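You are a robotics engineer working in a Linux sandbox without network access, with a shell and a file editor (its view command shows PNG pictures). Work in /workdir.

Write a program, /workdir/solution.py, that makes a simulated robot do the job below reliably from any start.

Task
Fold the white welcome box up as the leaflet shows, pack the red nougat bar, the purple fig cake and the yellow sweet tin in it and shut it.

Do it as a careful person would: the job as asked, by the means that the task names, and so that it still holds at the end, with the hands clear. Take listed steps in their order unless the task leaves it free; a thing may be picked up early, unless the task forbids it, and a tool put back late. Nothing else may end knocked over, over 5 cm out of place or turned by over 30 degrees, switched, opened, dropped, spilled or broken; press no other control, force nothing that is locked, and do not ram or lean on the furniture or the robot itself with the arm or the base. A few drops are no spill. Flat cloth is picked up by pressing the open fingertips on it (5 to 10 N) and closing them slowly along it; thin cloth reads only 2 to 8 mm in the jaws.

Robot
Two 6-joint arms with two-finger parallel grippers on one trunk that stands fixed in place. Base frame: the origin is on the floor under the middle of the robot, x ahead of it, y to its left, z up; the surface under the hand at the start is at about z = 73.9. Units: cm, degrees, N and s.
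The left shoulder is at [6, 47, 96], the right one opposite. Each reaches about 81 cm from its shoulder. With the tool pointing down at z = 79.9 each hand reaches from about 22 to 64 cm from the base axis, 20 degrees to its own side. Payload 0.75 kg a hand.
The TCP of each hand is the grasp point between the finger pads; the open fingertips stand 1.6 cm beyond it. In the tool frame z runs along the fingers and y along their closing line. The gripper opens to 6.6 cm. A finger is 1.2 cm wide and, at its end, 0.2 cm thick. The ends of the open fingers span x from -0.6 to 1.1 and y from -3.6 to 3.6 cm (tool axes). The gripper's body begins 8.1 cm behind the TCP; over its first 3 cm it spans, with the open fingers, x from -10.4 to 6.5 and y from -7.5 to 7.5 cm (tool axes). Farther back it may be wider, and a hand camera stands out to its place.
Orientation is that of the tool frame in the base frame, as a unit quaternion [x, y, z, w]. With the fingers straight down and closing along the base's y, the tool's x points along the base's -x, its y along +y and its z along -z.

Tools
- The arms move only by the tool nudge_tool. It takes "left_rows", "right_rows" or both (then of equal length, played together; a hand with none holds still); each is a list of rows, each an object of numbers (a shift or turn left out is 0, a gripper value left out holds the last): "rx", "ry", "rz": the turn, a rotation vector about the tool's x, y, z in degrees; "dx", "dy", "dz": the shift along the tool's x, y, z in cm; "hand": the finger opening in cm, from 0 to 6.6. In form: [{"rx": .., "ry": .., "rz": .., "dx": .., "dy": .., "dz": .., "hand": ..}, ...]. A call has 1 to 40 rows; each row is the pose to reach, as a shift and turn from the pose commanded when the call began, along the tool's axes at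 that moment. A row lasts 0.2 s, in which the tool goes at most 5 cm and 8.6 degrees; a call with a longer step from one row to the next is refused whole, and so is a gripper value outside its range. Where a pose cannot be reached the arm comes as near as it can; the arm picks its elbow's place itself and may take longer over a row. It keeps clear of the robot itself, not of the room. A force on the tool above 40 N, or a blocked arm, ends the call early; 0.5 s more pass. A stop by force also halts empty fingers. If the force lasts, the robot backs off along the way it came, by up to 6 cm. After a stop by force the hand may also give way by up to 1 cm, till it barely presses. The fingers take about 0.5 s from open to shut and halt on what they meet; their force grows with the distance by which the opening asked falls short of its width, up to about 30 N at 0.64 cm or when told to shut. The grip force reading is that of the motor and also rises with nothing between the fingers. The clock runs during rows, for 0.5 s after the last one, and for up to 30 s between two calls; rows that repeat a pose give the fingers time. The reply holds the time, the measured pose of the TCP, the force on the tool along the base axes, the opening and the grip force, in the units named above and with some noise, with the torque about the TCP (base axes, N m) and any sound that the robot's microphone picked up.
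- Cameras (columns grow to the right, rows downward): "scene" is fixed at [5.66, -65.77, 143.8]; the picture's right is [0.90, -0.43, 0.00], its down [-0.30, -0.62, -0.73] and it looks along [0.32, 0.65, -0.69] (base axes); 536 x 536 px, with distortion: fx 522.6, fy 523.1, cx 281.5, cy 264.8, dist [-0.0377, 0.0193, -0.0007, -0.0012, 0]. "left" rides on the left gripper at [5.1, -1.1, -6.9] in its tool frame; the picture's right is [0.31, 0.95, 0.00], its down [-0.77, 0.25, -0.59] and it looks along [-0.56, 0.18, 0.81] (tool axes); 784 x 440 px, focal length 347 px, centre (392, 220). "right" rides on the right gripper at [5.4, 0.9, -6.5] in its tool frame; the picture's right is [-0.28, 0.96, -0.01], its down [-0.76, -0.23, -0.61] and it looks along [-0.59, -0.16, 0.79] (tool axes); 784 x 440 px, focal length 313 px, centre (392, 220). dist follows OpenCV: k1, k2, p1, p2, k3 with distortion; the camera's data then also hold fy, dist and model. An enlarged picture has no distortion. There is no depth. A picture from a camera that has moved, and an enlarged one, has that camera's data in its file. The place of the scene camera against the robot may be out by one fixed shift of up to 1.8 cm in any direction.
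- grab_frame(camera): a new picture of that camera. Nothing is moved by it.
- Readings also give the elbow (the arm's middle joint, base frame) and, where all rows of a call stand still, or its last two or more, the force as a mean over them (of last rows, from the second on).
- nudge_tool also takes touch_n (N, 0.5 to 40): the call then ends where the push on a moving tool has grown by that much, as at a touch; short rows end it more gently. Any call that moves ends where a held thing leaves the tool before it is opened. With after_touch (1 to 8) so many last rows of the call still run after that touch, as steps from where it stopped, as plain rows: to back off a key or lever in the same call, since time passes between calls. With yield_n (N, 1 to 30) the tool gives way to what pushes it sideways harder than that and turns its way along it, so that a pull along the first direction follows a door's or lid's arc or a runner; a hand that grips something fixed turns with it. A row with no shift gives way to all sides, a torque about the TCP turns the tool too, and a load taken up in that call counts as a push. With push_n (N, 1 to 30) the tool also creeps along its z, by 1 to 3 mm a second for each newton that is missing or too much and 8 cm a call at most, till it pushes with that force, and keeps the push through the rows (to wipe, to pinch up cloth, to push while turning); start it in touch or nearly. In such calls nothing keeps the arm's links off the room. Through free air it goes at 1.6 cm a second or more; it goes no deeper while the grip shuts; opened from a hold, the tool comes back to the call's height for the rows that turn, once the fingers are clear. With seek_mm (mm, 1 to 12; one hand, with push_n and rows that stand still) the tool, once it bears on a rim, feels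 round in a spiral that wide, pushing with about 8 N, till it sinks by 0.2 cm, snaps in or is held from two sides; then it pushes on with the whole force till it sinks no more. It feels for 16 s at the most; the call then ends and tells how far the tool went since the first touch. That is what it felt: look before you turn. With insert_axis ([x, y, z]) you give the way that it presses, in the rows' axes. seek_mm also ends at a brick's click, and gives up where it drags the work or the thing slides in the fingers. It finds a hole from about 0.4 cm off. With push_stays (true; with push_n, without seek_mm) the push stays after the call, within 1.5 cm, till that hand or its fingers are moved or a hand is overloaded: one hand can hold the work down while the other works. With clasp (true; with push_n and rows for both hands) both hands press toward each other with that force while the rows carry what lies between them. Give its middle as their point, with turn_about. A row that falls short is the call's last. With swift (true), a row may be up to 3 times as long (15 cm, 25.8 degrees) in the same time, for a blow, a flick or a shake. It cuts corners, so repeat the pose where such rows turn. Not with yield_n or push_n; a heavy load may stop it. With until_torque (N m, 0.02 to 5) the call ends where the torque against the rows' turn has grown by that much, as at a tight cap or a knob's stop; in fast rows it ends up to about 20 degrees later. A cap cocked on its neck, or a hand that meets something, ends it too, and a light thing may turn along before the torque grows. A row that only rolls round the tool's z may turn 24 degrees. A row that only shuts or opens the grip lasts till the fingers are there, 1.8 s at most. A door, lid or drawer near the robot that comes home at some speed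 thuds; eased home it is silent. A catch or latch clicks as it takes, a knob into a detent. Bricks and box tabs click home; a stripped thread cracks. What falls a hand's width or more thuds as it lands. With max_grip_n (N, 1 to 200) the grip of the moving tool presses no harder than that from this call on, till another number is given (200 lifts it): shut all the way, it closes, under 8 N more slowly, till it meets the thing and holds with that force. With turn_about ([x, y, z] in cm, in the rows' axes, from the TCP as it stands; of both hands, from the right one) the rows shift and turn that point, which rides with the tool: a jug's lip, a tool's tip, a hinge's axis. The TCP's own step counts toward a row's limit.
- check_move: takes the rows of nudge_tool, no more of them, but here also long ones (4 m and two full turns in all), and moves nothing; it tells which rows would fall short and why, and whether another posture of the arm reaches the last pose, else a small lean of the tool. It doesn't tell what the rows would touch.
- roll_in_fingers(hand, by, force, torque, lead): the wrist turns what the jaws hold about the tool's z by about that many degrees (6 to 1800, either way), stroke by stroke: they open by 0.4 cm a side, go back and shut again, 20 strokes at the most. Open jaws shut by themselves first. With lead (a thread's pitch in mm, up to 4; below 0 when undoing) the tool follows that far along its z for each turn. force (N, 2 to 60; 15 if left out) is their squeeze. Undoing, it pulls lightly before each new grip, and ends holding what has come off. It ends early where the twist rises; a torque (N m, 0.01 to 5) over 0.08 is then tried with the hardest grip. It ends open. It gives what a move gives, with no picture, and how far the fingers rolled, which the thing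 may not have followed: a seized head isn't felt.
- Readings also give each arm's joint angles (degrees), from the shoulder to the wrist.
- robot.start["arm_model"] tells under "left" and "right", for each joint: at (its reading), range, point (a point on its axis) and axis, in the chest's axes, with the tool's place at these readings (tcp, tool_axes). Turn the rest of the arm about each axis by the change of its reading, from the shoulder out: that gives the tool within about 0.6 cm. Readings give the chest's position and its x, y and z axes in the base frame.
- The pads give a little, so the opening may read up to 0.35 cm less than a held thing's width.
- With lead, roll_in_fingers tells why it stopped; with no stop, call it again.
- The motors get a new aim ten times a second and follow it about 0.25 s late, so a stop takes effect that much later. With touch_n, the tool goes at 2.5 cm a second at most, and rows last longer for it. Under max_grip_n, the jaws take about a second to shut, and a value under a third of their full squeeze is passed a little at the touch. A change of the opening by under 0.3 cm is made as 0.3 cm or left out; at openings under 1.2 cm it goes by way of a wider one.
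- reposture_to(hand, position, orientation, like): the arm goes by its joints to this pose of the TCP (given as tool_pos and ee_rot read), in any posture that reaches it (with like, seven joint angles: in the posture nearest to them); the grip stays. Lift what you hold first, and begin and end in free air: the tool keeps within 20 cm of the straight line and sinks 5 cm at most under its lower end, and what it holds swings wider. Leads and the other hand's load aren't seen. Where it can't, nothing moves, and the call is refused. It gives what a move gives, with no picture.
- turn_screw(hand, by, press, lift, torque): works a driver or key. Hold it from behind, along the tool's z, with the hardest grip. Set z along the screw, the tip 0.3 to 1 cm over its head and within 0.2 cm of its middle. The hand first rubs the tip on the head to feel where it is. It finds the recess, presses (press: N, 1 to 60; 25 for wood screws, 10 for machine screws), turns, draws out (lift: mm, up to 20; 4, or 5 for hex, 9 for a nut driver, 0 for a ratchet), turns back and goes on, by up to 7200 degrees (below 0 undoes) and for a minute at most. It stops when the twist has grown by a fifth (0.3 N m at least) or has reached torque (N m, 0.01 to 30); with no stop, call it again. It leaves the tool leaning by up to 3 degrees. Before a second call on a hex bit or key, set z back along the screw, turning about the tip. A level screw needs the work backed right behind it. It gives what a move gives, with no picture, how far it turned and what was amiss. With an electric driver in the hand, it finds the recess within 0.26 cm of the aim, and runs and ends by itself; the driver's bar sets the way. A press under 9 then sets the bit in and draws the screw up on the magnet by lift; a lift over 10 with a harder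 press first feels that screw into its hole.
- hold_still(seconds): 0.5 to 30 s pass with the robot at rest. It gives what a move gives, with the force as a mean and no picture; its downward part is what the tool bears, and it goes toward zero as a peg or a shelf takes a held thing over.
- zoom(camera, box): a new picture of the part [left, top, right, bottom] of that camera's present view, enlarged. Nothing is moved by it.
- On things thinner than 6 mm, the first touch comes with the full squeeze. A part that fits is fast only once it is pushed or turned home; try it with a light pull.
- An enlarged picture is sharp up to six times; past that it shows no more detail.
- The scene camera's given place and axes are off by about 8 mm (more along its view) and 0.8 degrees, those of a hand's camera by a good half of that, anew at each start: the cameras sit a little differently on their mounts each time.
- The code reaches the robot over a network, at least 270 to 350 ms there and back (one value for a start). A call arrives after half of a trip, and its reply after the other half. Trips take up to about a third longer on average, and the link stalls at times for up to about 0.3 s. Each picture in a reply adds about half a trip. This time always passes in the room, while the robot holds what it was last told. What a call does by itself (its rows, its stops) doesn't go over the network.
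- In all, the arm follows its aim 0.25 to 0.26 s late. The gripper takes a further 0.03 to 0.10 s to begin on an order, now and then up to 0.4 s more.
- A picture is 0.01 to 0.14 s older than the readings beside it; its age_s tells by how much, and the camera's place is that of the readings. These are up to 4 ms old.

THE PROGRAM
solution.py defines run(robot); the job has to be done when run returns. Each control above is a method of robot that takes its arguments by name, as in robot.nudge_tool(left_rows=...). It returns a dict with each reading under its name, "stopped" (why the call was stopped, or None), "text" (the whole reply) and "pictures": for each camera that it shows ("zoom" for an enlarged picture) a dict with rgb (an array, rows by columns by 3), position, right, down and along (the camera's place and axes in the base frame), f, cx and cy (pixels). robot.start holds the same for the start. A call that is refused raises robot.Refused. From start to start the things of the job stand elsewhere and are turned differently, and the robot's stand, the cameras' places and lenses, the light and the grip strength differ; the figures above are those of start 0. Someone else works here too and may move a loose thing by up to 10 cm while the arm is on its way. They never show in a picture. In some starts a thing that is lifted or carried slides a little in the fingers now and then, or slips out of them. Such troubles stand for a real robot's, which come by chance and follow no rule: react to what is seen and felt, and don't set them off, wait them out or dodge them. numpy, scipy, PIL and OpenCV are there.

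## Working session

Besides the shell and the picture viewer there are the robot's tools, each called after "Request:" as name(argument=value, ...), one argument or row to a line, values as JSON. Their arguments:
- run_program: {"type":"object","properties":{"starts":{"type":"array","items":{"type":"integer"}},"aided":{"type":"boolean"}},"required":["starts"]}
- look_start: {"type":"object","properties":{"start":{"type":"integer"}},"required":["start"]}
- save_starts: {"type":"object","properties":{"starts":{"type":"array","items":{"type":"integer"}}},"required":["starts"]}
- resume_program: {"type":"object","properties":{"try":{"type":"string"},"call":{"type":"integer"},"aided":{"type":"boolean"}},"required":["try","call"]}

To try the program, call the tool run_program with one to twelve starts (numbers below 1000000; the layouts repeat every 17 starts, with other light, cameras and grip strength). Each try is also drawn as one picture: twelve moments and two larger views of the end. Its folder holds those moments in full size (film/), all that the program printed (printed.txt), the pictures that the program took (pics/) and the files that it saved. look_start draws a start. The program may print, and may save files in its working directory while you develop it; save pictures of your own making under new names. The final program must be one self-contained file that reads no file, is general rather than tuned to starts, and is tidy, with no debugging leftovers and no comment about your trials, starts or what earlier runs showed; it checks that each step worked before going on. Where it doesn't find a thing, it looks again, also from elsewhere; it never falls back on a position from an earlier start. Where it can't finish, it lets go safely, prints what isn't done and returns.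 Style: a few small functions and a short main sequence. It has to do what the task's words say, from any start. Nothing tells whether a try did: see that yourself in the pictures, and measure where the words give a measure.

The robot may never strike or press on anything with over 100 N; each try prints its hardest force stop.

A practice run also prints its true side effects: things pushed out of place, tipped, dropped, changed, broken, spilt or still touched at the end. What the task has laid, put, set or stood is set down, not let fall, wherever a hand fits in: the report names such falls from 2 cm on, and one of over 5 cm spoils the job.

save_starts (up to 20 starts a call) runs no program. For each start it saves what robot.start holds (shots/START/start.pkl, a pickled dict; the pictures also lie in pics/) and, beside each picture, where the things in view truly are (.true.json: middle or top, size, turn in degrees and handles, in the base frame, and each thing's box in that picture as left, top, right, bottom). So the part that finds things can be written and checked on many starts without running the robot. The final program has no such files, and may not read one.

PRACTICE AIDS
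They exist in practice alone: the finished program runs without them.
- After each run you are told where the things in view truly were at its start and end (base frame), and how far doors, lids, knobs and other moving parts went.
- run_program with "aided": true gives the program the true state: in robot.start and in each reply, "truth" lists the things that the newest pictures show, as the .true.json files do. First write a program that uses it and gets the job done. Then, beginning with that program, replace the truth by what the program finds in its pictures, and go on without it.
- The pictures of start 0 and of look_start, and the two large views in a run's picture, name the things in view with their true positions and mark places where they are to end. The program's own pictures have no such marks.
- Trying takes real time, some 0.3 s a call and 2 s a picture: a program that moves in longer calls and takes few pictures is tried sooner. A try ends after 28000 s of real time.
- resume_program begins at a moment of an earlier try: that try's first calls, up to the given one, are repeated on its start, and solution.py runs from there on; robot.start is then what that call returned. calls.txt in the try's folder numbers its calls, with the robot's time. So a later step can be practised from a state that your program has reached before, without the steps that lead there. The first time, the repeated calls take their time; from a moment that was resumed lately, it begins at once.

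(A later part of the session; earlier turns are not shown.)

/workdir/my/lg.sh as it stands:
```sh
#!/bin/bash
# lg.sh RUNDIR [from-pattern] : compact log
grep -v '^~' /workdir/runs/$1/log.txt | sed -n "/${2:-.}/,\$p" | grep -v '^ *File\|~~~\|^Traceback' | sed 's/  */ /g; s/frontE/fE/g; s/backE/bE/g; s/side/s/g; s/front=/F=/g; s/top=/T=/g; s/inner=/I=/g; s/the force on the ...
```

Request:
run_program(
  starts=[12,10,4,0,6,7,11,13,14],
  aided=true,
)

```text
start 12: the program ran to its end; ended at 2293 s after 978 calls; force stops 1, the hardest at 40 N; side effects: none; picture: runs/072_start12/film.png
truly, at the start (base frame, cm): white welcome box middle [32.3, -22.4, 73.5], turned -161.0 degrees; red nougat bar middle [23.7, 2.5, 74.3], turned 150.0 degrees; white welcome box inside top [32.3, -22.6, 73.6], turned -161.0 degrees; purple fig cake middle [34.0, 11.5, 74.3], turned 117.0 degrees; yellow sweet tin middle [47.8, -2.0, 74.3], turned -72.0 degrees; box leaflet middle [63.9, -41.5, 86.6], turned -84.0 degrees; white welcome box left back ear middle [46.1, -29.5, 73.5], turned to 0.0 degrees (shut 90.0, open 0.0); white welcome box left lid wing middle [48.7, -40.3, 73.5], turned to 0.0 degrees (shut 90.0, open 0.0); white welcome box back wall middle [36.0, -33.1, 73.5], turned to -0.0 degrees (shut 90.0, open 0.0); white welcome box lid middle [39.4, -43.2, 73.5], turned to 0.0 degrees (shut 90.0, open 0.0); tennis ball middle [49.9, 16.0, 77.0], turned 43.0 degrees; white welcome box left side middle [42.4, -18.9, 73.5], turned to -0.0 degrees (shut 90.0, open 0.0); white welcome box inner wall middle [26.8, -6.4, 73.5], turned to -0.0 degrees (shut 90.0, open 0.0); white welcome box left front ear middle [38.7, -8.3, 73.5], turned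 to -0.0 degrees (shut 90.0, open 0.0); white welcome box wall top middle [27.7, -9.1, 73.5], turned to -0.0 degrees (shut 90.0, open 0.0); blue trinket dish middle [49.9, 16.0, 74.3], turned -137.0 degrees
truly, at the end (base frame, cm): white welcome box wall top middle [35.6, 9.8, 78.7], turned to 78.4 degrees (shut 90.0, open 0.0); white welcome box front wall middle [35.6, 10.1, 76.1], turned to 89.6 degrees (shut 90.0, open 0.0); white welcome box inner wall middle [35.6, 9.4, 76.2], turned to 100.7 degrees (shut 90.0, open 0.0); white welcome box lid flap middle [35.6, 8.9, 75.8], turned to 85.2 degrees (shut 90.0, open 0.0); white welcome box lid middle [35.8, 0.7, 78.3], turned to 94.6 degrees (shut 90.0, open 0.0); tennis ball middle [49.9, 16.0, 77.0], turned 43.0 degrees; white welcome box right side middle [27.6, 1.3, 76.1], turned to 89.7 degrees (shut 90.0, open 0.0); white welcome box right lid wing middle [28.3, 0.8, 76.3], turned to 97.5 degrees (shut 90.0, open 0.0); blue trinket dish middle [49.9, 16.0, 74.3], turned -137.0 degrees; white welcome box left side middle [43.9, 1.5, 76.1], turned to 89.7 degrees (shut 90.0, open 0.0); white welcome box left lid wing middle [43.5, 1.1, 76.3], turned to 88.0 degrees (shut 90.0, open 0.0); box leaflet middle [63.9, -41.5, 86.6], turned -84.0 degrees; white welcome box back wall middle [35.9, -7.4, 76.1], turned to 87.7 degrees (shut 90.0, open 0.0)
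truly, parts that move: white welcome box left back ear turns from 90 (shut) to 0 (open) degrees: 0 at the start, -11.5 to 159.7 on the way, 89.6 at the end; white welcome box left lid wing turns from 90 (shut) to 0 (open) degrees: 0 at the start, 0 to 172 on the way, 88 at the end; white welcome box back wall turns from 90 (shut) to 0 (open) degrees: -0 at the start, -9.7 to 90.5 on the way, 87.7 at the end; white welcome box lid turns from 90 (shut) to 0 (open) degrees: 0 at the start, -6.5 to 94.6 on the way, 94.6 at the end; white welcome box left side turns from 90 (shut) to 0 (open) degrees: -0 at the start, -2.2 to 141.9 on the way, 89.7 at the end; white welcome box inner wall turns from 90 (shut) to 0 (open) degrees: -0 at the start, -0 to 125.1 on the way, 100.7 at the end; white welcome box left front ear turns from 90 (shut) to 0 (open) degrees: -0 at the start, -10.7 to 163.1 on the way, 89.6 at the end; white welcome box wall top turns from 90 (shut) to 0 (open) degrees: -0 at the start, -0 to 89.3 on the way, 78.4 at the end

start 10: the program ran to its end; ended at 1804 s after 724 calls; force stops 0; side effects: none; picture: runs/072_start10/film.png
truly, at the start (base frame, cm): white welcome box middle [46.7, -20.4, 73.2], turned -174.0 degrees; red nougat bar middle [31.2, 22.2, 74.0], turned 84.0 degrees; white welcome box inside top [46.7, -20.5, 73.4], turned -174.0 degrees; purple fig cake middle [36.8, 7.0, 74.1], turned 56.0 degrees; yellow sweet tin middle [47.2, 4.3, 74.1], turned 115.0 degrees; white welcome box right side middle [36.0, -21.5, 73.2], turned to -0.0 degrees (shut 90.0, open 0.0); white welcome box right front ear middle [34.9, -10.3, 73.2], turned to -0.0 degrees (shut 90.0, open 0.0); white welcome box right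 back ear middle [37.2, -32.6, 73.2], turned to 0.0 degrees (shut 90.0, open 0.0); white welcome box front wall middle [45.6, -9.2, 73.2], turned to -0.0 degrees (shut 90.0, open 0.0); white welcome box wall top middle [45.3, -6.3, 73.2], turned to -0.0 degrees (shut 90.0, open 0.0); white welcome box back wall middle [47.9, -31.5, 73.2], turned to -0.0 degrees (shut 90.0, open 0.0); tennis ball middle [55.6, 26.6, 76.8], turned 52.0 degrees; white welcome box inner wall middle [45.0, -3.5, 73.2], turned to -0.0 degrees (shut 90.0, open 0.0); white welcome box left side middle [57.4, -19.3, 73.2], turned to -0.0 degrees (shut 90.0, open 0.0); blue trinket dish middle [55.6, 26.6, 74.1], turned -128.0 degrees; white welcome box left front ear middle [56.2, -8.1, 73.2], turned to -0.0 degrees (shut 90.0, open 0.0)
truly, at the end (base frame, cm): white welcome box wall top middle [35.9, 10.4, 78.4], turned to 84.8 degrees (shut 90.0, open 0.0); white welcome box front wall middle [35.9, 10.7, 75.8], turned to 89.5 degrees (shut 90.0, open 0.0); white welcome box inner wall middle [35.9, 10.0, 75.9], turned to 94.3 degrees (shut 90.0, open 0.0); white welcome box lid middle [36.2, 1.4, 78.0], turned to 94.6 degrees (shut 90.0, open 0.0); white welcome box right side middle [28.0, 1.7, 75.8], turned to 89.6 degrees (shut 90.0, open 0.0); white welcome box right lid wing middle [28.8, 1.3, 76.0], turned to 97.7 degrees (shut 90.0, open 0.0); white welcome box left side middle [44.4, 2.4, 75.8], turned to 89.7 degrees (shut 90.0, open 0.0); white welcome box left lid wing middle [44.0, 1.9, 76.0], turned to 88.0 degrees (shut 90.0, open 0.0); tennis ball middle [55.6, 26.6, 76.8], turned 52.0 degrees; blue trinket dish middle [55.6, 26.6, 74.1], turned -128.0 degrees; white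 welcome box back wall middle [36.5, -6.7, 75.8], turned to 87.7 degrees (shut 90.0, open 0.0)
truly, parts that move: white welcome box right side turns from 90 (shut) to 0 (open) degrees: -0 at the start, -0.1 to 133.5 on the way, 89.6 at the end; white welcome box right front ear turns from 90 (shut) to 0 (open) degrees: -0 at the start, -1.3 to 166.1 on the way, 89.6 at the end; white welcome box right back ear turns from 90 (shut) to 0 (open) degrees: 0 at the start, 0 to 167.2 on the way, 89.5 at the end; white welcome box front wall turns from 90 (shut) to 0 (open) degrees: -0 at the start, -0.1 to 90.5 on the way, 89.5 at the end; white welcome box wall top turns from 90 (shut) to 0 (open) degrees: -0 at the start, -0.1 to 90.3 on the way, 84.8 at the end; white welcome box back wall turns from 90 (shut) to 0 (open) degrees: -0 at the start, -8.8 to 90.5 on the way, 87.7 at the end; white welcome box inner wall turns from 90 (shut) to 0 (open) degrees: -0 at the start, -2.6 to 110 on the way, 94.3 at the end; white welcome box left side turns from 90 (shut) to 0 (open) degrees: -0 at the start, -0.1 to 136 on the way, 89.7 at the end

start 4: the program ran to its end; ended at 1638 s after 671 calls; force stops 0; side effects: none; picture: runs/072_start4/film.png
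truly, at the start (base frame, cm): white welcome box middle [36.8, -10.9, 73.6], turned -161.0 degrees; red nougat bar middle [28.2, 13.5, 74.4], turned -113.0 degrees; white welcome box inside top [36.8, -11.1, 73.7], turned -161.0 degrees; purple fig cake middle [42.7, 16.3, 74.4], turned 82.0 degrees; yellow sweet tin middle [43.0, 25.1, 74.4], turned -114.0 degrees; white welcome box inner wall middle [31.3, 5.1, 73.6], turned to -0.0 degrees (shut 90.0, open 0.0); white welcome box wall top middle [32.2, 2.4, 73.6], turned to -0.0 degrees (shut 90.0, open 0.0); white welcome box front wall middle [33.1, -0.3, 73.6], turned to -0.0 degrees (shut 90.0, open 0.0); white welcome box right side middle [26.6, -14.4, 73.6], turned to -0.0 degrees (shut 90.0, open 0.0); white welcome box left front ear middle [43.2, 3.2, 73.6], turned to -0.0 degrees (shut 90.0, open 0.0); white welcome box back wall middle [40.4, -21.6, 73.6], turned to -0.0 degrees (shut 90.0, open 0.0); white welcome box right back ear middle [30.2, -25.0, 73.6], turned to 0.0 degrees (shut 90.0, open 0.0); white welcome box right front ear middle [23.0, -3.8, 73.6], turned to -0.0 degrees (shut 90.0, open 0.0); white welcome box left side middle [46.9, -7.5, 73.6], turned to -0.0 degrees (shut 90.0, open 0.0); white welcome box left back ear middle [50.5, -18.1, 73.6], turned to 0.0 degrees (shut 90.0, open 0.0); white welcome box lid middle [43.8, -31.7, 73.6], turned to 0.0 degrees (shut 90.0, open 0.0)
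truly, at the end (base frame, cm): white welcome box middle [36.5, 1.4, 73.6], turned -178.0 degrees; white welcome box wall top middle [36.2, 9.8, 78.7], turned to 84.2 degrees (shut 90.0, open 0.0); white welcome box front wall middle [36.1, 10.1, 76.1], turned to 89.5 degrees (shut 90.0, open 0.0); white welcome box inner wall middle [36.2, 9.4, 76.2], turned to 95.0 degrees (shut 90.0, open 0.0); white welcome box lid middle [36.5, 0.7, 78.3], turned to 94.6 degrees (shut 90.0, open 0.0); white welcome box right side middle [28.3, 1.1, 76.1], turned to 89.6 degrees (shut 90.0, open 0.0); white welcome box right lid wing middle [29.0, 0.7, 76.4], turned to 96.8 degrees (shut 90.0, open 0.0); white welcome box left lid wing middle [44.1, 1.2, 76.3], turned to 90.9 degrees (shut 90.0, open 0.0); white welcome box left side middle [44.6, 1.7, 76.1], turned to 89.7 degrees (shut 90.0, open 0.0); white welcome box back wall middle [36.8, -7.3, 76.1], turned to 87.7 degrees (shut 90.0, open 0.0); tennis ball middle [66.3, 24.0, 77.1], turned 59.0 degrees; blue trinket dish middle [66.3, 24.0, 74.4], turned -121.0 degrees; box leaflet middle [74.2, -10.8, 86.7], turned -100.0 degrees
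truly, parts that move: white welcome box inner wall turns from 90 (shut) to 0 (open) degrees: -0 at the start, -0 to 112 on the way, 95 at the end; white welcome box wall top turns from 90 (shut) to 0 (open) degrees: -0 at the start, -0 to 90 on the way, 84.2 at the end; white welcome box front wall turns from 90 (shut) to 0 (open) degrees: -0 at the start, -0.1 to 90.6 on the way, 89.5 at the end; white welcome box right side turns from 90 (shut) to 0 (open) degrees: -0 at the start, -0.1 to 141.5 on the way, 89.6 at the end; white welcome box left front ear turns from 90 (shut) to 0 (open) degrees: -0 at the start, -9 to 165.3 on the way, 89.6 at the end; white welcome box back wall turns from 90 (shut) to 0 (open) degrees: -0 at the start, -9.9 to 90.5 on the way, 87.7 at the end; white welcome box right back ear turns from 90 (shut) to 0 (open) degrees: 0 at the start, -16.4 to 157.1 on the way, 89.5 at the end; white welcome box right front ear turns from 90 (shut) to 0 (open) degrees: -0 at the start, -14.7 to 163.5 on the way, 89.6 at the end

start 0: the program ran to its end; ended at 1126 s after 478 calls; force stops 0; side effects: none; picture: runs/072_start0/film.png
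truly, at the start (base frame, cm): white welcome box middle [29.3, -5.9, 74.0], turned 151.0 degrees; white welcome box inside top [29.2, -6.1, 74.2], turned 151.0 degrees; purple fig cake middle [49.8, 8.0, 74.9], turned -93.0 degrees; yellow sweet tin middle [39.7, 20.4, 74.9], turned 60.0 degrees; white welcome box left side middle [38.7, -11.1, 74.0], turned to -0.0 degrees (shut 90.0, open 0.0); white welcome box front wall middle [34.7, 3.9, 74.0], turned to -0.0 degrees (shut 90.0, open 0.0); white welcome box left front ear middle [44.1, -1.2, 74.0], turned to -0.0 degrees (shut 90.0, open 0.0); white welcome box wall top middle [36.1, 6.5, 74.0], turned to -0.0 degrees (shut 90.0, open 0.0); white welcome box back wall middle [23.9, -15.8, 74.0], turned to -0.0 degrees (shut 90.0, open 0.0); white welcome box left back ear middle [33.3, -20.9, 74.0], turned to 0.0 degrees (shut 90.0, open 0.0); tennis ball middle [57.2, 23.2, 77.6], turned 145.0 degrees; white welcome box inner wall middle [37.5, 8.9, 74.0], turned to -0.0 degrees (shut 90.0, open 0.0); blue trinket dish middle [57.2, 23.2, 74.9], turned -35.0 degrees; white welcome box lid middle [18.7, -25.1, 74.0], turned to 0.0 degrees (shut 90.0, open 0.0); white welcome box left lid wing middle [27.1, -30.1, 74.0], turned to 0.0 degrees (shut 90.0, open 0.0); box leaflet middle [64.1, -22.2, 87.2], turned -98.0 degrees
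truly, at the end (base frame, cm): white welcome box middle [34.2, -10.8, 74.0], turned 179.0 degrees; red nougat bar middle [33.3, 34.6, 74.8], turned -46.0 degrees; white welcome box inside top [34.2, -11.0, 74.2], turned 179.0 degrees; purple fig cake middle [43.9, 31.0, 74.9], turned -90.0 degrees; yellow sweet tin middle [39.0, 39.1, 74.9], turned 79.0 degrees; white welcome box inner wall middle [34.5, 3.4, 79.4], turned to 1.4 degrees (shut 90.0, open 0.0); white welcome box wall top middle [34.5, 2.5, 76.7], turned to 44.1 degrees (shut 90.0, open 0.0); white welcome box lid middle [33.7, -32.7, 74.0], turned to -0.0 degrees (shut 90.0, open 0.0); white welcome box right front ear middle [28.6, -2.3, 77.1], turned to 89.1 degrees (shut 90.0, open 0.0); white welcome box front wall middle [34.4, 0.2, 75.2], turned to 27.0 degrees (shut 90.0, open 0.0); white welcome box left back ear middle [39.8, -20.2, 76.9], turned to 70.3 degrees (shut 90.0, open 0.0); white welcome box right back ear middle [28.0, -20.0, 77.0], turned to 69.7 degrees (shut 90.0, open 0.0); white welcome box back wall middle [33.9, -22.0, 74.0], turned to -0.0 degrees (shut 90.0, open 0.0); white welcome box left front ear middle [40.0, -2.6, 77.0], turned to 90.0 degrees (shut 90.0, open 0.0); white welcome box left lid wing middle [43.3, -33.3, 74.1], turned to 0.7 degrees (shut 90.0, open 0.0); white welcome box right lid wing middle [24.0, -32.8, 74.1], turned to 1.1 degrees (shut 90.0, open 0.0)
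truly, parts that move: white welcome box left side turns from 90 (shut) to 0 (open) degrees: -0 at the start, -0.2 to 141.7 on the way, 82.2 at the end; white welcome box front wall turns from 90 (shut) to 0 (open) degrees: -0 at the start, -0.1 to 44.8 on the way, 27 at the end; white welcome box left front ear turns from 90 (shut) to 0 (open) degrees: -0 at the start, -10.7 to 157.8 on the way, 90 at the end; white welcome box wall top turns from 90 (shut) to 0 (open) degrees: -0 at the start, -0 to 78.6 on the way, 44.1 at the end; white welcome box back wall turns from 90 (shut) to 0 (open) degrees: -0 at the start, -9.2 to 2.3 on the way, -0 at the end; white welcome box left back ear turns from 90 (shut) to 0 (open) degrees: 0 at the start, -11.8 to 160.5 on the way, 70.3 at the end; white welcome box inner wall turns from 90 (shut) to 0 (open) degrees: -0 at the start, -0 to 12.5 on the way, 1.4 at the end; white welcome box lid turns from 90 (shut) to 0 (open) degrees: 0 at the start, -0.2 to 7.1 on the way, -0 at the end

start 6: the program ran to its end; ended at 1807 s after 723 calls; force stops 2, the hardest at 40 N; side effects: none; picture: runs/072_start6/film.png
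truly, at the start (base frame, cm): white welcome box middle [42.3, -12.9, 73.9], turned 167.0 degrees; red nougat bar middle [54.3, 18.1, 74.7], turned 81.0 degrees; white welcome box inside top [42.3, -13.0, 74.0], turned 167.0 degrees; purple fig cake middle [44.1, 22.0, 74.7], turned -20.0 degrees; yellow sweet tin middle [30.1, 12.5, 74.7], turned 32.0 degrees; white welcome box right side middle [31.9, -10.4, 73.9], turned to -0.0 degrees (shut 90.0, open 0.0); white welcome box right back ear middle [29.4, -21.3, 73.9], turned to 0.0 degrees (shut 90.0, open 0.0); white welcome box right front ear middle [34.5, 0.5, 73.9], turned to -0.0 degrees (shut 90.0, open 0.0); white welcome box back wall middle [39.8, -23.8, 73.9], turned to -0.0 degrees (shut 90.0, open 0.0); white welcome box front wall middle [44.9, -1.9, 73.9], turned to -0.0 degrees (shut 90.0, open 0.0); white welcome box wall top middle [45.5, 0.9, 73.9], turned to -0.0 degrees (shut 90.0, open 0.0); white welcome box left side middle [52.8, -15.3, 73.9], turned to -0.0 degrees (shut 90.0, open 0.0); white welcome box inner wall middle [46.2, 3.7, 73.9], turned to -0.0 degrees (shut 90.0, open 0.0); white welcome box right lid wing middle [27.9, -32.4, 73.9], turned to 0.0 degrees (shut 90.0, open 0.0); white welcome box left back ear middle [50.2, -26.2, 73.9], turned to 0.0 degrees (shut 90.0, open 0.0); white welcome box lid middle [37.4, -34.2, 73.9], turned to 0.0 degrees (shut 90.0, open 0.0)
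truly, at the end (base frame, cm): white welcome box middle [49.9, 6.0, 73.9], turned 165.0 degrees; red nougat bar middle [48.5, 2.2, 75.0], turned -16.0 degrees; white welcome box inside top [49.9, 5.8, 74.0], turned 165.0 degrees; purple fig cake middle [47.7, 9.0, 75.0], turned -106.0 degrees; yellow sweet tin middle [53.6, 6.9, 75.0], turned 24.0 degrees; white welcome box lid flap middle [45.7, -9.4, 94.4], turned to 66.9 degrees (shut 90.0, open 0.0); white welcome box right side middle [42.0, 8.1, 76.4], turned to 89.2 degrees (shut 90.0, open 0.0); white welcome box lid middle [46.0, -8.4, 85.3], turned to 25.0 degrees (shut 90.0, open 0.0); white welcome box front wall middle [52.2, 14.3, 76.4], turned to 89.4 degrees (shut 90.0, open 0.0); white welcome box right lid wing middle [39.3, -4.7, 86.2], turned to 98.5 degrees (shut 90.0, open 0.0); white welcome box left lid wing middle [54.2, -8.8, 86.2], turned to 79.5 degrees (shut 90.0, open 0.0); white welcome box right back ear middle [42.6, -0.7, 76.5], turned to 90.0 degrees (shut 90.0, open 0.0); white welcome box back wall middle [47.1, -4.1, 75.7], turned to 46.1 degrees (shut 90.0, open 0.0); white welcome box left back ear middle [52.8, -3.6, 76.5], turned to 88.1 degrees (shut 90.0, open 0.0); white welcome box left side middle [57.8, 3.8, 76.4], turned to 88.9 degrees (shut 90.0, open 0.0); tennis ball middle [66.3, 20.6, 77.4], turned 97.0 degrees
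truly, parts that move: white welcome box right side turns from 90 (shut) to 0 (open) degrees: -0 at the start, -0 to 137.2 on the way, 89.2 at the end; white welcome box right back ear turns from 90 (shut) to 0 (open) degrees: 0 at the start, -4.8 to 164 on the way, 90 at the end; white welcome box right front ear turns from 90 (shut) to 0 (open) degrees: -0 at the start, -5.1 to 162.3 on the way, 89.6 at the end; white welcome box back wall turns from 90 (shut) to 0 (open) degrees: -0 at the start, -9.1 to 90.6 on the way, 46.1 at the end; white welcome box front wall turns from 90 (shut) to 0 (open) degrees: -0 at the start, -0.4 to 90.6 on the way, 89.4 at the end; white welcome box wall top turns from 90 (shut) to 0 (open) degrees: -0 at the start, -0.1 to 94.5 on the way, 85.8 at the end; white welcome box left side turns from 90 (shut) to 0 (open) degrees: -0 at the start, -0.1 to 140.5 on the way, 88.9 at the end; white welcome box inner wall turns from 90 (shut) to 0 (open) degrees: -0 at the start, -0 to 110.3 on the way, 93.3 at the end

start 7: the program ran to its end; ended at 1657 s after 679 calls; force stops 1, the hardest at 40 N; side effects: none; picture: runs/072_start7/film.png
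truly, at the start (base frame, cm): white welcome box middle [34.7, -16.9, 74.4], turned -158.0 degrees; red nougat bar middle [26.6, 24.7, 75.2], turned -54.0 degrees; white welcome box inside top [34.8, -17.1, 74.6], turned -158.0 degrees; purple fig cake middle [46.5, 24.4, 75.3], turned 109.0 degrees; yellow sweet tin middle [42.1, 12.2, 75.3], turned 78.0 degrees; white welcome box front wall middle [30.6, -6.5, 74.4], turned to -0.0 degrees (shut 90.0, open 0.0); white welcome box wall top middle [29.5, -3.8, 74.4], turned to -0.0 degrees (shut 90.0, open 0.0); white welcome box inner wall middle [28.5, -1.2, 74.4], turned to -0.0 degrees (shut 90.0, open 0.0); white welcome box left front ear middle [40.5, -2.5, 74.4], turned to -0.0 degrees (shut 90.0, open 0.0); tennis ball middle [62.9, 21.1, 78.0], turned 116.0 degrees; white welcome box right side middle [24.8, -20.9, 74.4], turned to 0.0 degrees (shut 90.0, open 0.0); blue trinket dish middle [62.9, 21.1, 75.3], turned -64.0 degrees; white welcome box left side middle [44.7, -13.0, 74.4], turned to -0.0 degrees (shut 90.0, open 0.0); white welcome box back wall middle [38.9, -27.4, 74.4], turned to -0.0 degrees (shut 90.0, open 0.0); white welcome box right back ear middle [28.9, -31.3, 74.4], turned to 0.0 degrees (shut 90.0, open 0.0); white welcome box left back ear middle [48.8, -23.4, 74.4], turned to 0.0 degrees (shut 90.0, open 0.0)
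truly, at the end (base frame, cm): white welcome box wall top middle [36.5, 10.7, 79.5], turned to 89.2 degrees (shut 90.0, open 0.0); white welcome box front wall middle [36.5, 11.1, 77.0], turned to 89.4 degrees (shut 90.0, open 0.0); white welcome box inner wall middle [36.6, 10.4, 77.0], turned to 90.0 degrees (shut 90.0, open 0.0); white welcome box lid middle [36.9, 1.7, 79.2], turned to 94.6 degrees (shut 90.0, open 0.0); white welcome box right side middle [28.8, 2.0, 77.0], turned to 89.6 degrees (shut 90.0, open 0.0); white welcome box right lid wing middle [29.5, 1.6, 77.2], turned to 96.6 degrees (shut 90.0, open 0.0); white welcome box left side middle [45.1, 2.8, 77.0], turned to 89.6 degrees (shut 90.0, open 0.0); white welcome box back wall middle [37.3, -6.4, 77.0], turned to 87.7 degrees (shut 90.0, open 0.0); tennis ball middle [62.9, 21.1, 78.0], turned 116.0 degrees; blue trinket dish middle [62.9, 21.1, 75.3], turned -64.0 degrees; box leaflet middle [72.8, -15.0, 87.5], turned -80.0 degrees
truly, parts that move: white welcome box front wall turns from 90 (shut) to 0 (open) degrees: -0 at the start, -0 to 90.6 on the way, 89.4 at the end; white welcome box wall top turns from 90 (shut) to 0 (open) degrees: -0 at the start, -0.1 to 97.5 on the way, 89.2 at the end; white welcome box inner wall turns from 90 (shut) to 0 (open) degrees: -0 at the start, -0 to 101.1 on the way, 90 at the end; white welcome box left front ear turns from 90 (shut) to 0 (open) degrees: -0 at the start, -2.4 to 161.8 on the way, 89.6 at the end; white welcome box right side turns from 90 (shut) to 0 (open) degrees: 0 at the start, -0.3 to 126.6 on the way, 89.6 at the end; white welcome box left side turns from 90 (shut) to 0 (open) degrees: -0 at the start, -0.2 to 135.7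 on the way, 89.6 at the end; white welcome box back wall turns from 90 (shut) to 0 (open) degrees: -0 at the start, -8.8 to 90.5 on the way, 87.7 at the end; white welcome box right back ear turns from 90 (shut) to 0 (open) degrees: 0 at the start, -0.1 to 159.3 on the way, 89.5 at the end

start 11: the program ran to its end; ended at 544 s after 237 calls; force stops 0; side effects: gift is still touched; picture: runs/072_start11/film.png
truly, at the start (base frame, cm): white welcome box middle [31.9, -5.5, 73.8], turned -180.0 degrees; red nougat bar middle [23.4, 24.8, 74.6], turned -79.0 degrees; white welcome box inside top [31.9, -5.7, 74.0], turned -180.0 degrees; purple fig cake middle [32.1, 43.4, 74.7], turned -91.0 degrees; yellow sweet tin middle [33.0, 29.5, 74.7], turned 93.0 degrees; white welcome box left side middle [42.6, -5.5, 73.8], turned to -0.0 degrees (shut 90.0, open 0.0); white welcome box front wall middle [31.9, 5.7, 73.8], turned to -0.0 degrees (shut 90.0, open 0.0); white welcome box left front ear middle [42.6, 5.7, 73.8], turned to -0.0 degrees (shut 90.0, open 0.0); white welcome box wall top middle [31.9, 8.6, 73.8], turned to -0.0 degrees (shut 90.0, open 0.0); white welcome box back wall middle [31.9, -16.8, 73.8], turned to -0.0 degrees (shut 90.0, open 0.0); white welcome box right side middle [21.2, -5.5, 73.8], turned to -0.0 degrees (shut 90.0, open 0.0); white welcome box left back ear middle [42.6, -16.7, 73.8], turned to 0.0 degrees (shut 90.0, open 0.0); white welcome box inner wall middle [31.9, 11.4, 73.8], turned to -0.0 degrees (shut 90.0, open 0.0); white welcome box right front ear middle [21.2, 5.7, 73.8], turned to -0.0 degrees (shut 90.0, open 0.0); tennis ball middle [55.2, 31.5, 77.4], turned 118.0 degrees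; white welcome box right back ear middle [21.2, -16.7, 73.8], turned to 0.0 degrees (shut 90.0, open 0.0)
truly, at the end (base frame, cm): white welcome box middle [45.8, -36.2, 102.9], turned -179.0 degrees; red nougat bar middle [40.3, 35.5, 74.6], turned -59.0 degrees; white welcome box inside top [45.6, -36.3, 102.9], turned -179.0 degrees; purple fig cake middle [32.1, 43.4, 74.7], turned -91.0 degrees; yellow sweet tin middle [33.0, 29.5, 74.7], turned 93.0 degrees; white welcome box right back ear middle [39.5, -47.1, 95.5], turned to 25.4 degrees (shut 90.0, open 0.0); white welcome box right side middle [40.1, -36.2, 94.3], turned to 38.5 degrees (shut 90.0, open 0.0); white welcome box back wall middle [45.8, -47.4, 102.9], turned to -1.0 degrees (shut 90.0, open 0.0); white welcome box right lid wing middle [41.9, -58.5, 94.1], turned to 1.4 degrees (shut 90.0, open 0.0); white welcome box left back ear middle [46.9, -47.3, 111.8], turned to 10.2 degrees (shut 90.0, open 0.0); white welcome box right front ear middle [40.2, -25.0, 94.2], turned to 0.8 degrees (shut 90.0, open 0.0); white welcome box left side middle [47.3, -36.1, 112.1], turned to 70.5 degrees (shut 90.0, open 0.0); white welcome box lid middle [45.9, -58.1, 102.9], turned to -0.3 degrees (shut 90.0, open 0.0); white welcome box front wall middle [45.9, -25.0, 102.8], turned to -0.3 degrees (shut 90.0, open 0.0); white welcome box wall top middle [45.9, -22.1, 102.7], turned to -0.0 degrees (shut 90.0, open 0.0); white welcome box left front ear middle [47.4, -24.9, 112.0], turned to -1.2 degrees (shut 90.0, open 0.0)
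truly, parts that move: white welcome box left side turns from 90 (shut) to 0 (open) degrees: -0 at the start, -0.1 to 134.9 on the way, 70.5 at the end; white welcome box front wall turns from 90 (shut) to 0 (open) degrees: -0 at the start, -0.4 to 2.2 on the way, -0.3 at the end; white welcome box left front ear turns from 90 (shut) to 0 (open) degrees: -0 at the start, -1.7 to -0 on the way, -1.2 at the end; white welcome box wall top turns from 90 (shut) to 0 (open) degrees: -0 at the start, -0 to 0.5 on the way, -0 at the end; white welcome box back wall turns from 90 (shut) to 0 (open) degrees: -0 at the start, -9.7 to 4.7 on the way, -1 at the end; white welcome box right side turns from 90 (shut) to 0 (open) degrees: -0 at the start, -0 to 78.9 on the way, 38.5 at the end; white welcome box left back ear turns from 90 (shut) to 0 (open) degrees: 0 at the start, -0.7 to 52.5 on the way, 10.2 at the end; white welcome box inner wall turns from 90 (shut) to 0 (open) degrees: -0 at the start, -0.1 to 0.3 on the way, -0.1 at the end

start 13: the program ran to its end; ended at 1191 s after 507 calls; force stops 0; side effects: none; picture: runs/072_start13/film.png
truly, at the start (base frame, cm): white welcome box middle [35.5, -1.2, 74.3], turned 162.0 degrees; red nougat bar middle [27.0, 32.7, 75.1], turned -117.0 degrees; white welcome box inside top [35.5, -1.4, 74.4], turned 162.0 degrees; purple fig cake middle [40.6, 32.0, 75.1], turned 62.0 degrees; yellow sweet tin middle [41.3, 21.5, 75.1], turned -151.0 degrees; white welcome box right side middle [25.3, 2.0, 74.3], turned to -0.0 degrees (shut 90.0, open 0.0); white welcome box right back ear middle [21.9, -8.6, 74.3], turned to 0.0 degrees (shut 90.0, open 0.0); white welcome box right front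 ear middle [28.8, 12.8, 74.3], turned to -0.0 degrees (shut 90.0, open 0.0); white welcome box back wall middle [32.1, -11.9, 74.3], turned to -0.0 degrees (shut 90.0, open 0.0); white welcome box front wall middle [39.0, 9.4, 74.3], turned to -0.0 degrees (shut 90.0, open 0.0); white welcome box wall top middle [39.9, 12.2, 74.3], turned to -0.0 degrees (shut 90.0, open 0.0); white welcome box left side middle [45.7, -4.5, 74.3], turned to -0.0 degrees (shut 90.0, open 0.0); white welcome box inner wall middle [40.7, 14.9, 74.3], turned to -0.0 degrees (shut 90.0, open 0.0); white welcome box left back ear middle [42.3, -15.2, 74.3], turned to 0.0 degrees (shut 90.0, open 0.0); white welcome box left front ear middle [49.2, 6.2, 74.3], turned to -0.0 degrees (shut 90.0, open 0.0); white welcome box right lid wing middle [19.5, -19.5, 74.3], turned to 0.0 degrees (shut 90.0, open 0.0)
truly, at the end (base frame, cm): white welcome box middle [36.1, -10.2, 74.3], turned -178.0 degrees; red nougat bar middle [27.0, 32.7, 75.1], turned -117.0 degrees; white welcome box inside top [36.1, -10.4, 74.5], turned -178.0 degrees; purple fig cake middle [40.6, 32.0, 75.1], turned 62.0 degrees; yellow sweet tin middle [35.5, 38.8, 75.2], turned -139.0 degrees; white welcome box inner wall middle [35.5, 4.5, 79.0], turned to 1.4 degrees (shut 90.0, open 0.0); white welcome box wall top middle [35.6, 3.4, 76.4], turned to 45.3 degrees (shut 90.0, open 0.0); white welcome box lid middle [37.0, -32.1, 74.3], turned to 0.0 degrees (shut 90.0, open 0.0); white welcome box right back ear middle [30.6, -19.8, 77.2], turned to 68.7 degrees (shut 90.0, open 0.0); white welcome box right front ear middle [30.2, -2.1, 77.2], turned to 89.3 degrees (shut 90.0, open 0.0); white welcome box front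 wall middle [35.7, 0.9, 75.2], turned to 19.9 degrees (shut 90.0, open 0.0); white welcome box left back ear middle [42.6, -19.2, 77.4], turned to 70.4 degrees (shut 90.0, open 0.0); white welcome box back wall middle [36.5, -21.4, 74.3], turned to -0.0 degrees (shut 90.0, open 0.0); white welcome box right lid wing middle [27.3, -32.8, 74.3], turned to 1.0 degrees (shut 90.0, open 0.0); white welcome box left front ear middle [41.7, -1.6, 77.5], turned to 88.8 degrees (shut 90.0, open 0.0); white welcome box left lid wing middle [46.6, -32.1, 74.3], turned to 0.6 degrees (shut 90.0, open 0.0)
truly, parts that move: white welcome box right side turns from 90 (shut) to 0 (open) degrees: -0 at the start, -0.1 to 142.6 on the way, 81.9 at the end; white welcome box right back ear turns from 90 (shut) to 0 (open) degrees: 0 at the start, -18.6 to 159.9 on the way, 68.7 at the end; white welcome box right front ear turns from 90 (shut) to 0 (open) degrees: -0 at the start, -17.3 to 163.9 on the way, 89.3 at the end; white welcome box back wall turns from 90 (shut) to 0 (open) degrees: -0 at the start, -10.8 to 1.8 on the way, -0 at the end; white welcome box front wall turns from 90 (shut) to 0 (open) degrees: -0 at the start, -0 to 44.9 on the way, 19.9 at the end; white welcome box wall top turns from 90 (shut) to 0 (open) degrees: -0 at the start, -0 to 84.6 on the way, 45.3 at the end; white welcome box left side turns from 90 (shut) to 0 (open) degrees: -0 at the start, -0.2 to 140 on the way, 75.9 at the end; white welcome box inner wall turns from 90 (shut) to 0 (open) degrees: -0 at the start, -0.2 to 12.4 on the way, 1.4 at the end

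start 14: the program ran to its end; ended at 422 s after 188 calls; force stops 0; side effects: gift is still touched; gift right side is still touched; picture: runs/072_start14/film.png
truly, at the start (base frame, cm): white welcome box middle [41.1, -13.3, 74.9], turned 177.0 degrees; red nougat bar middle [31.3, 13.0, 75.7], turned -54.0 degrees; white welcome box inside top [41.1, -13.5, 75.1], turned 177.0 degrees; purple fig cake middle [41.3, 27.5, 75.8], turned -84.0 degrees; yellow sweet tin middle [38.0, 14.3, 75.8], turned -48.0 degrees; white welcome box right front ear middle [31.0, -1.6, 74.9], turned to -0.0 degrees (shut 90.0, open 0.0); white welcome box right side middle [30.4, -12.8, 74.9], turned to -0.0 degrees (shut 90.0, open 0.0); white welcome box front wall middle [41.7, -2.1, 74.9], turned to -0.0 degrees (shut 90.0, open 0.0); white welcome box wall top middle [41.9, 0.8, 74.9], turned to -0.0 degrees (shut 90.0, open 0.0); white welcome box inner wall middle [42.0, 3.6, 74.9], turned to -0.0 degrees (shut 90.0, open 0.0); white welcome box right back ear middle [29.9, -23.9, 74.9], turned to 0.0 degrees (shut 90.0, open 0.0); white welcome box back wall middle [40.6, -24.5, 74.9], turned to -0.0 degrees (shut 90.0, open 0.0); white welcome box left front ear middle [52.4, -2.6, 74.9], turned to -0.0 degrees (shut 90.0, open 0.0); white welcome box left side middle [51.8, -13.9, 74.9], turned to -0.0 degrees (shut 90.0, open 0.0); white welcome box left back ear middle [51.3, -25.0, 74.9], turned to 0.0 degrees (shut 90.0, open 0.0); white welcome box right lid wing middle [30.3, -35.1, 74.9], turned to 0.0 degrees (shut 90.0, open 0.0)
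truly, at the end (base frame, cm): white welcome box middle [24.6, -20.7, 80.7], turned -170.0 degrees; red nougat bar middle [31.5, 32.4, 75.7], turned -30.0 degrees; white welcome box inside top [24.7, -20.9, 80.8], turned -170.0 degrees; purple fig cake middle [38.5, 37.9, 75.8], turned -59.0 degrees; yellow sweet tin middle [43.8, 30.9, 75.8], turned -23.0 degrees; white welcome box lid middle [28.0, -42.4, 79.5], turned to 0.4 degrees (shut 90.0, open 0.0); white welcome box right lid wing middle [19.2, -44.3, 82.9], turned to 1.4 degrees (shut 90.0, open 0.0); white welcome box back wall middle [26.4, -31.8, 80.0], turned to 0.3 degrees (shut 90.0, open 0.0); white welcome box lid flap middle [29.6, -52.5, 78.9], turned to 0.0 degrees (shut 90.0, open 0.0); white welcome box left lid wing middle [37.0, -41.1, 76.0], turned to 0.3 degrees (shut 90.0, open 0.0); white welcome box right back ear middle [16.5, -33.5, 83.8], turned to 0.3 degrees (shut 90.0, open 0.0); white welcome box left back ear middle [36.4, -29.8, 78.0], turned to 23.4 degrees (shut 90.0, open 0.0); white welcome box right side middle [14.8, -22.5, 84.5], turned to -0.0 degrees (shut 90.0, open 0.0); white welcome box left side middle [34.6, -19.0, 77.5], turned to 15.2 degrees (shut 90.0, open 0.0); white welcome box front wall middle [22.9, -9.7, 81.4], turned to 0.7 degrees (shut 90.0, open 0.0); white welcome box right front ear middle [13.1, -11.4, 85.1], turned to -0.2 degrees (shut 90.0, open 0.0)
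truly, parts that move: white welcome box right front ear turns from 90 (shut) to 0 (open) degrees: -0 at the start, -0.2 to -0 on the way, -0.2 at the end; white welcome box right side turns from 90 (shut) to 0 (open) degrees: -0 at the start, -0.1 to -0 on the way, -0 at the end; white welcome box front wall turns from 90 (shut) to 0 (open) degrees: -0 at the start, -0 to 0.7 on the way, 0.7 at the end; white welcome box wall top turns from 90 (shut) to 0 (open) degrees: -0 at the start, -0 to -0 on the way, 0 at the end; white welcome box inner wall turns from 90 (shut) to 0 (open) degrees: -0 at the start, -0 to -0 on the way, -0 at the end; white welcome box right back ear turns from 90 (shut) to 0 (open) degrees: 0 at the start, 0 to 0.3 on the way, 0.3 at the end; white welcome box back wall turns from 90 (shut) to 0 (open) degrees: -0 at the start, -4.6 to 0.3 on the way, 0.3 at the end; white welcome box left front ear turns from 90 (shut) to 0 (open) degrees: -0 at the start, -0 to 0.7 on the way, 0.7 at the end
```

```bash
cd /workdir; W=130 my/lg.sh 072_start14 'CHECKPOINT 0' | head -16;  W=130 my/lg.sh 072_start11 'CHECKPOINT 0' | tail -22 | head -14; W=130 my/lg.sh 072_start6 'CHECKPOINT 6' | head -30
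```

```text
CHECKPOINT 0 call 160 time 354.1
 see #166 0.97 [33.25 -13.79] -1.5 err [0.4 -0.5] 
prise back ear+ [-0.1 -0.13 -0.04] w 5.62 7.9 bE+=52
 see #176 0.95 [32.65 -13.89] 1.1 err [0.3 -0.6] s+=-1 bE+=24
prise s+ [-0.05 0.1 -0.08] w 4.46 6.7 s+=35
 see #184 0.07 [29.36 -15.85] 8.9 err [4.8 4.9] s+=105/15 bE+=30/23
 see #184 0.11 [49.71 5.46] 2.7 err [25.1 26.2] s+=3/15 bE+=70/23
 see #186 0.14 [29.42 -14.57] 7.2 err [4.8 6.1] s+=106/15 bE+=29/23
 see #186 0.05 [46.35 -3.6] -39.1 err [21.8 17.1] s+=73/15 bE+=10/23
 see #188 0.10 [29.29 -15.64] 8.8 err [4.7 5.1] s+=108/15 bE+=20/23
 see #188 0.08 [45.63 2.42] -7.7 err [21. 23.1] s+=27/15 bE+=36/23
Y)
 stages(robot,0,7)
 STEPS[i-1][1](rig,box); checkpoint(i,(rig,box))
 fold_s(rig, box, sign)
 repeat(rig, stroke, stands, 14, 'a s does not stand up')
prise back ear- [-0.07 -0.04 0.03] w 5.54 7.9 bE-=54
 see #207 0.97 [36.93 -14.09] -4.2 err [-0.3 -0.3] s-=-1 bE-=26
 see #217 0.88 [37.54 -13.7] -1.6 err [-0.2 -0.] 
prise s- [-0.01 0.05 0.05] w 5.15 5.6 s-=58
 see #225 0.96 [38.37 -14.49] -3.9 err [-0.2 -0.2] s-=26 bE-=26
prise s- [-0.01 0.06 0.02] w 4.11 8.7 s-=79
 see #233 0.06 [37.84 -14.66] -1.3 err [-7.8 13.5] s-=93/38 bE-=30/25
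 see #233 0.11 [30.47 6.43] -1.9 err [-15.1 34.6] s-=3/38 bE-=12/25
 see #235 0.08 [43.03 -14.62] -4.8 err [-2.6 9.8] s-=93/38 bE-=3/25
 see #235 0.08 [28.92 6.39] -0.1 err [-16.7 30.8] s-=87/38 bE-=-3/25
 see #237 0.02 [40.11 -17.98] -14.8 err [-5.7 18.2] s-=93/38 bE-=33/25
 see #237 0.09 [30.82 4.59] 1.2 err [-15. 40.8] s-=78/38 bE-=-3/25
Y)
 stages(robot,0,7)
CHECKPOINT 6 call 643 time 1587.3
 see #647 0.58 [37.18 -0.47] 0.3 err [0.5 -0.1] back=31 lid=4/-0 wing+=98/87
leaning back=91 lid=40 flap=56 wing+=85 wing-=98 [1.24 0.26 2.77]
 !! 660 stopped in row 4 (left hand): 40N
 !! STOPPED 
 tuck_flap(rig, box)
 rig.travel('left', [over_flap(box, *a).T for a in ( Stopped('stopped in row 4 (left hand): 40N
 see #671 0.13 [33.74 2.63] -0.7 err [-8.6 0.2] back=-0 lid=-1/25 flap=56/65 wing+=98/82
 see #671 0.13 [42.43 -1.61] -5.5 err [0.1 -4.] back=5 lid=-4/25 flap=56/65 wing+=98/82
 see #675 0.09 [33.43 0.76] 6.7 err [-8.9 -1.6] back=0 lid=1/25 flap=56/65 wing+=98/82
 see #675 0.55 [42.73 2.1] -7.0 err [0.4 -0.3] back=50 lid=28/25 flap=57/65 wing+=98/82
leaning back=90 lid=42 flap=65 wing+=78 wing-=98 [1.35 0.32 3.31]
 !! 688 stopped in row 6 (left hand): 40N
 !! STOPPED 
 tuck_flap(rig, box)
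 rig.travel('left', [over_flap(box, *a).T for a in ( Stopped('stopped in row 6 (left hand): 40N
 see #698 0.15 [46.46 1.29] 2.8 err [-1.6 -1.7] back=-3/46 lid=9/25 flap=57/67 wing+=98/79
 see #698 0.14 [47.23 -11.88] 2.6 err [-0.9 -14.9] back=24/46 lid=7/25 flap=57/67 wing+=98/79
 see #702 0.16 [46.23 2.74] -14.3 err [-1.9 -0.3] back=70/46 lid=13/25 flap=57/67 wing+=98/79
 see #702 0.64 [48.66 2.88] -14.0 err [0.6 -0.1] back=48 lid=22/25 flap=57/67 wing+=98/79
leaning back=90 lid=42 flap=67 wing+=78 wing-=98 [1.13 0.29 3.42]
 !! STOPPED 
 tuck_flap(rig, box)
 rig.travel('left', [over_flap(box, *a).T for a in ( Stopped('the left arm cannot reach a pose')
 see #723 0.63 [50.29 5.87] -15.1 err [0.4 -0.1] back=48 lid=21/25 flap=57/67 wing+=98/80
 try: main(SPY)
 stages(robot,0,7)
 STEPS[i-1][1](rig,box); checkpoint(i,(rig,box))
 repeat(rig, stroke, shut, 3, 'the lid does not stay shut')
 raise Failed(what)
```

```bash
cd /workdir && for s in 12 10 4 6 7; do echo "== $s"; W=400 my/lg.sh 072_start$s 'CHECKPOINT 2' | sed '/CHECKPOINT 3/,$d' | grep -v 'held thing\|CHECKP' | sed 's/s+=.*\] [-0-9.]* l / l /; s/ r \[.*//' | cut -c1-70 | grep -v '^ see' | head -$([ $s = 12 ] && echo 26 || echo 9) ; done
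```

```text
== 12
roll F=60 T=41 I=73  l [-0.17 0.02 -0.37] [-6 7 4] 5.29
roll F=68 T=26 I=95  l [0.05 0.65 -0.31] [-10 12 12] 3.85
roll F=68 T=26 I=95  l [0.53 0.31 0.48] [-11 14 20] 3.84
roll F=71 T=16 I=106  l [0.93 0.16 1.48] [-11 17 22] 3.6
rolled F=90 T=33 I=125  l [-0.02 -0.33 0.19] [-8 10 3] 2.87
squeeze F=91 T=57 I=122  l [-0.37 -0.24 0.16] [-12 12 6] 0.82
press F=90 T=66 I=114  l [-0.26 -0.21 0.05] [-6 7 4] 0.88
work F=90 T=69 I=111  l [-0.2 -0.29 -0.06] [-2 1 2] 0.89
work F=90 T=69 I=109  l [-0.2 -0.29 -0.07] [-1 0 3] 1.0
work F=90 T=69 I=109  l [-0. -0.12 -0.07] [1 -2 2] 0.99
let go F=90 T=70 I=109  l [0.06 -0.03 -0.06] [6 -4 -5] 2.99
roll F=75 T=37 I=87  l [0.11 0.41 -0.03] [-7 7 12] 3.63
roll F=76 T=29 I=95  l [0.18 0.13 0.19] [-1 3 9] 3.88
roll F=81 T=23 I=106  l [0.2 0.13 0.42] [-4 6 11] 3.48
roll F=87 T=45 I=104  l [0.16 0.14 -0.13] [-7 7 3] 2.97
rolled F=88 T=44 I=113  l [0.33 0.15 0.16] [-10 13 5] 2.76
squeeze F=90 T=59 I=121  l [0.22 0.33 -0.] [-11 14 6] 0.82
press F=90 T=64 I=115  l [0.11 0.1 -0.01] [-5 7 4] 0.87
work F=90 T=60 I=119  l [-0.05 -0.04 -0.04] [-8 10 3] 0.86
work F=90 T=60 I=120  l [-0.1 -0.07 -0.05] [-9 11 4] 0.86
work F=90 T=60 I=120  l [-0.18 -0.07 -0.05] [-6 8 3] 0.85
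let go F=89 T=52 I=105  l [-0.2 -0.01 -0.3] [2 -2 -6] 2.86
roll F=75 T=36 I=88  l [0.06 0.32 0.11] [-7 9 14] 3.51
roll F=79 T=35 I=92  l [0.11 0.1 0.24] [-7 6 11] 3.47
roll F=85 T=43 I=96  l [0.02 0.01 -0.07] [-6 5 5] 3.22
roll F=86 T=40 I=105  l [0.11 0.02 0.24] [-8 9 6] 2.99
== 10
roll F=32 T=44 I=0  l [0.62 0.97 -0.45] [-7 14 9] 5.98
roll F=29 T=44 I=0  l [1.16 1.68 -0.74] [-6 14 7] 4.32
roll F=34 T=43 I=0  l [-0.07 0.58 -0.84] [-5 6 4] 3.6
roll F=39 T=43 I=0  l [-0.09 0.51 -0.63] [-7 8 3] 3.33
rolled F=44 T=43 I=0  l [1.07 0.61 0.44] [-8 14 11] 2.62
squeeze F=78 T=23 I=-3  l [0.26 -1.49 1.59] [0 -1 13] 0.44
press F=71 T=29 I=-2  l [0.37 -1.01 1.25] [4 -5 12] 0.99
work F=60 T=32 I=-1  l [0.22 -0.77 0.69] [-3 2 7] 1.73
work F=60 T=32 I=-1  l [0.22 -0.77 0.69] [-2 2 7] 1.73
== 4
roll F=90 T=50 I=35  l [-0.07 0.25 -0.19] [-9 9 8] 5.16
roll F=90 T=66 I=38  l [-0.01 0.16 -0.08] [-8 8 9] 3.65
roll F=90 T=68 I=46  l [0.11 -0.16 0.25] [-7 6 12] 3.68
roll F=90 T=69 I=66  l [0.13 -0.03 0.27] [-8 8 8] 3.07
rolled F=90 T=69 I=88  l [0.31 0.14 0.07] [-10 13 6] 2.84
squeeze F=90 T=68 I=112  l [0.14 0.26 -0.07] [-12 16 5] 0.84
press F=90 T=69 I=111  l [0.12 0.12 -0.09] [-8 10 3] 0.87
work F=90 T=69 I=109  l [0.09 0.07 -0.12] [-7 8 2] 0.99
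work F=90 T=70 I=109  l [0.12 0.07 -0.12] [-9 11 1] 0.99
== 6
roll F=83 T=69 I=7  l [-0. 0.15 -0.06] [-5 6 7] 5.88
roll F=78 T=94 I=10  l [0. 0.43 -0.41] [-7 7 8] 4.12
roll F=79 T=90 I=18  l [0.21 0.14 0.31] [-7 9 16] 3.7
roll F=85 T=66 I=72  l [0.21 0.09 0.02] [-3 4 7] 3.2
rolled F=88 T=76 I=83  l [0.26 0.06 0.13] [-7 10 6] 2.76
squeeze F=90 T=70 I=109  l [0.1 0.15 0.05] [-9 11 4] 0.97
 !! 409 heard: click, click
press F=90 T=80 I=100  l [-0.05 0.04 -0.09] [-9 11 1] 0.87
let go F=90 T=94 I=86  l [0.07 -0.01 0.12] [-4 4 -3] 2.97
== 7
roll F=83 T=69 I=8  l [-0.11 -0.11 -0.02] [-5 7 6] 5.85
roll F=84 T=84 I=11  l [-0.08 -0.14 -0.07] [-6 6 7] 4.18
roll F=86 T=85 I=14  l [-0.06 -0.32 0.53] [-7 6 14] 3.74
roll F=91 T=83 I=28  l [0.03 -0.4 1.07] [-10 10 17] 3.26
rolled F=90 T=98 I=58  l [0.21 -0.19 0.16] [-7 8 4] 2.79
squeeze F=90 T=79 I=101  l [0.14 -0.03 0.27] [-9 12 7] 0.82
 !! 418 heard: click, click
press F=90 T=90 I=90  l [0.03 -0.26 0.1] [2 -3 6] 0.88
let go F=90 T=91 I=88  l [-0.05 -0.18 -0.22] [2 -3 -5] 2.99
```

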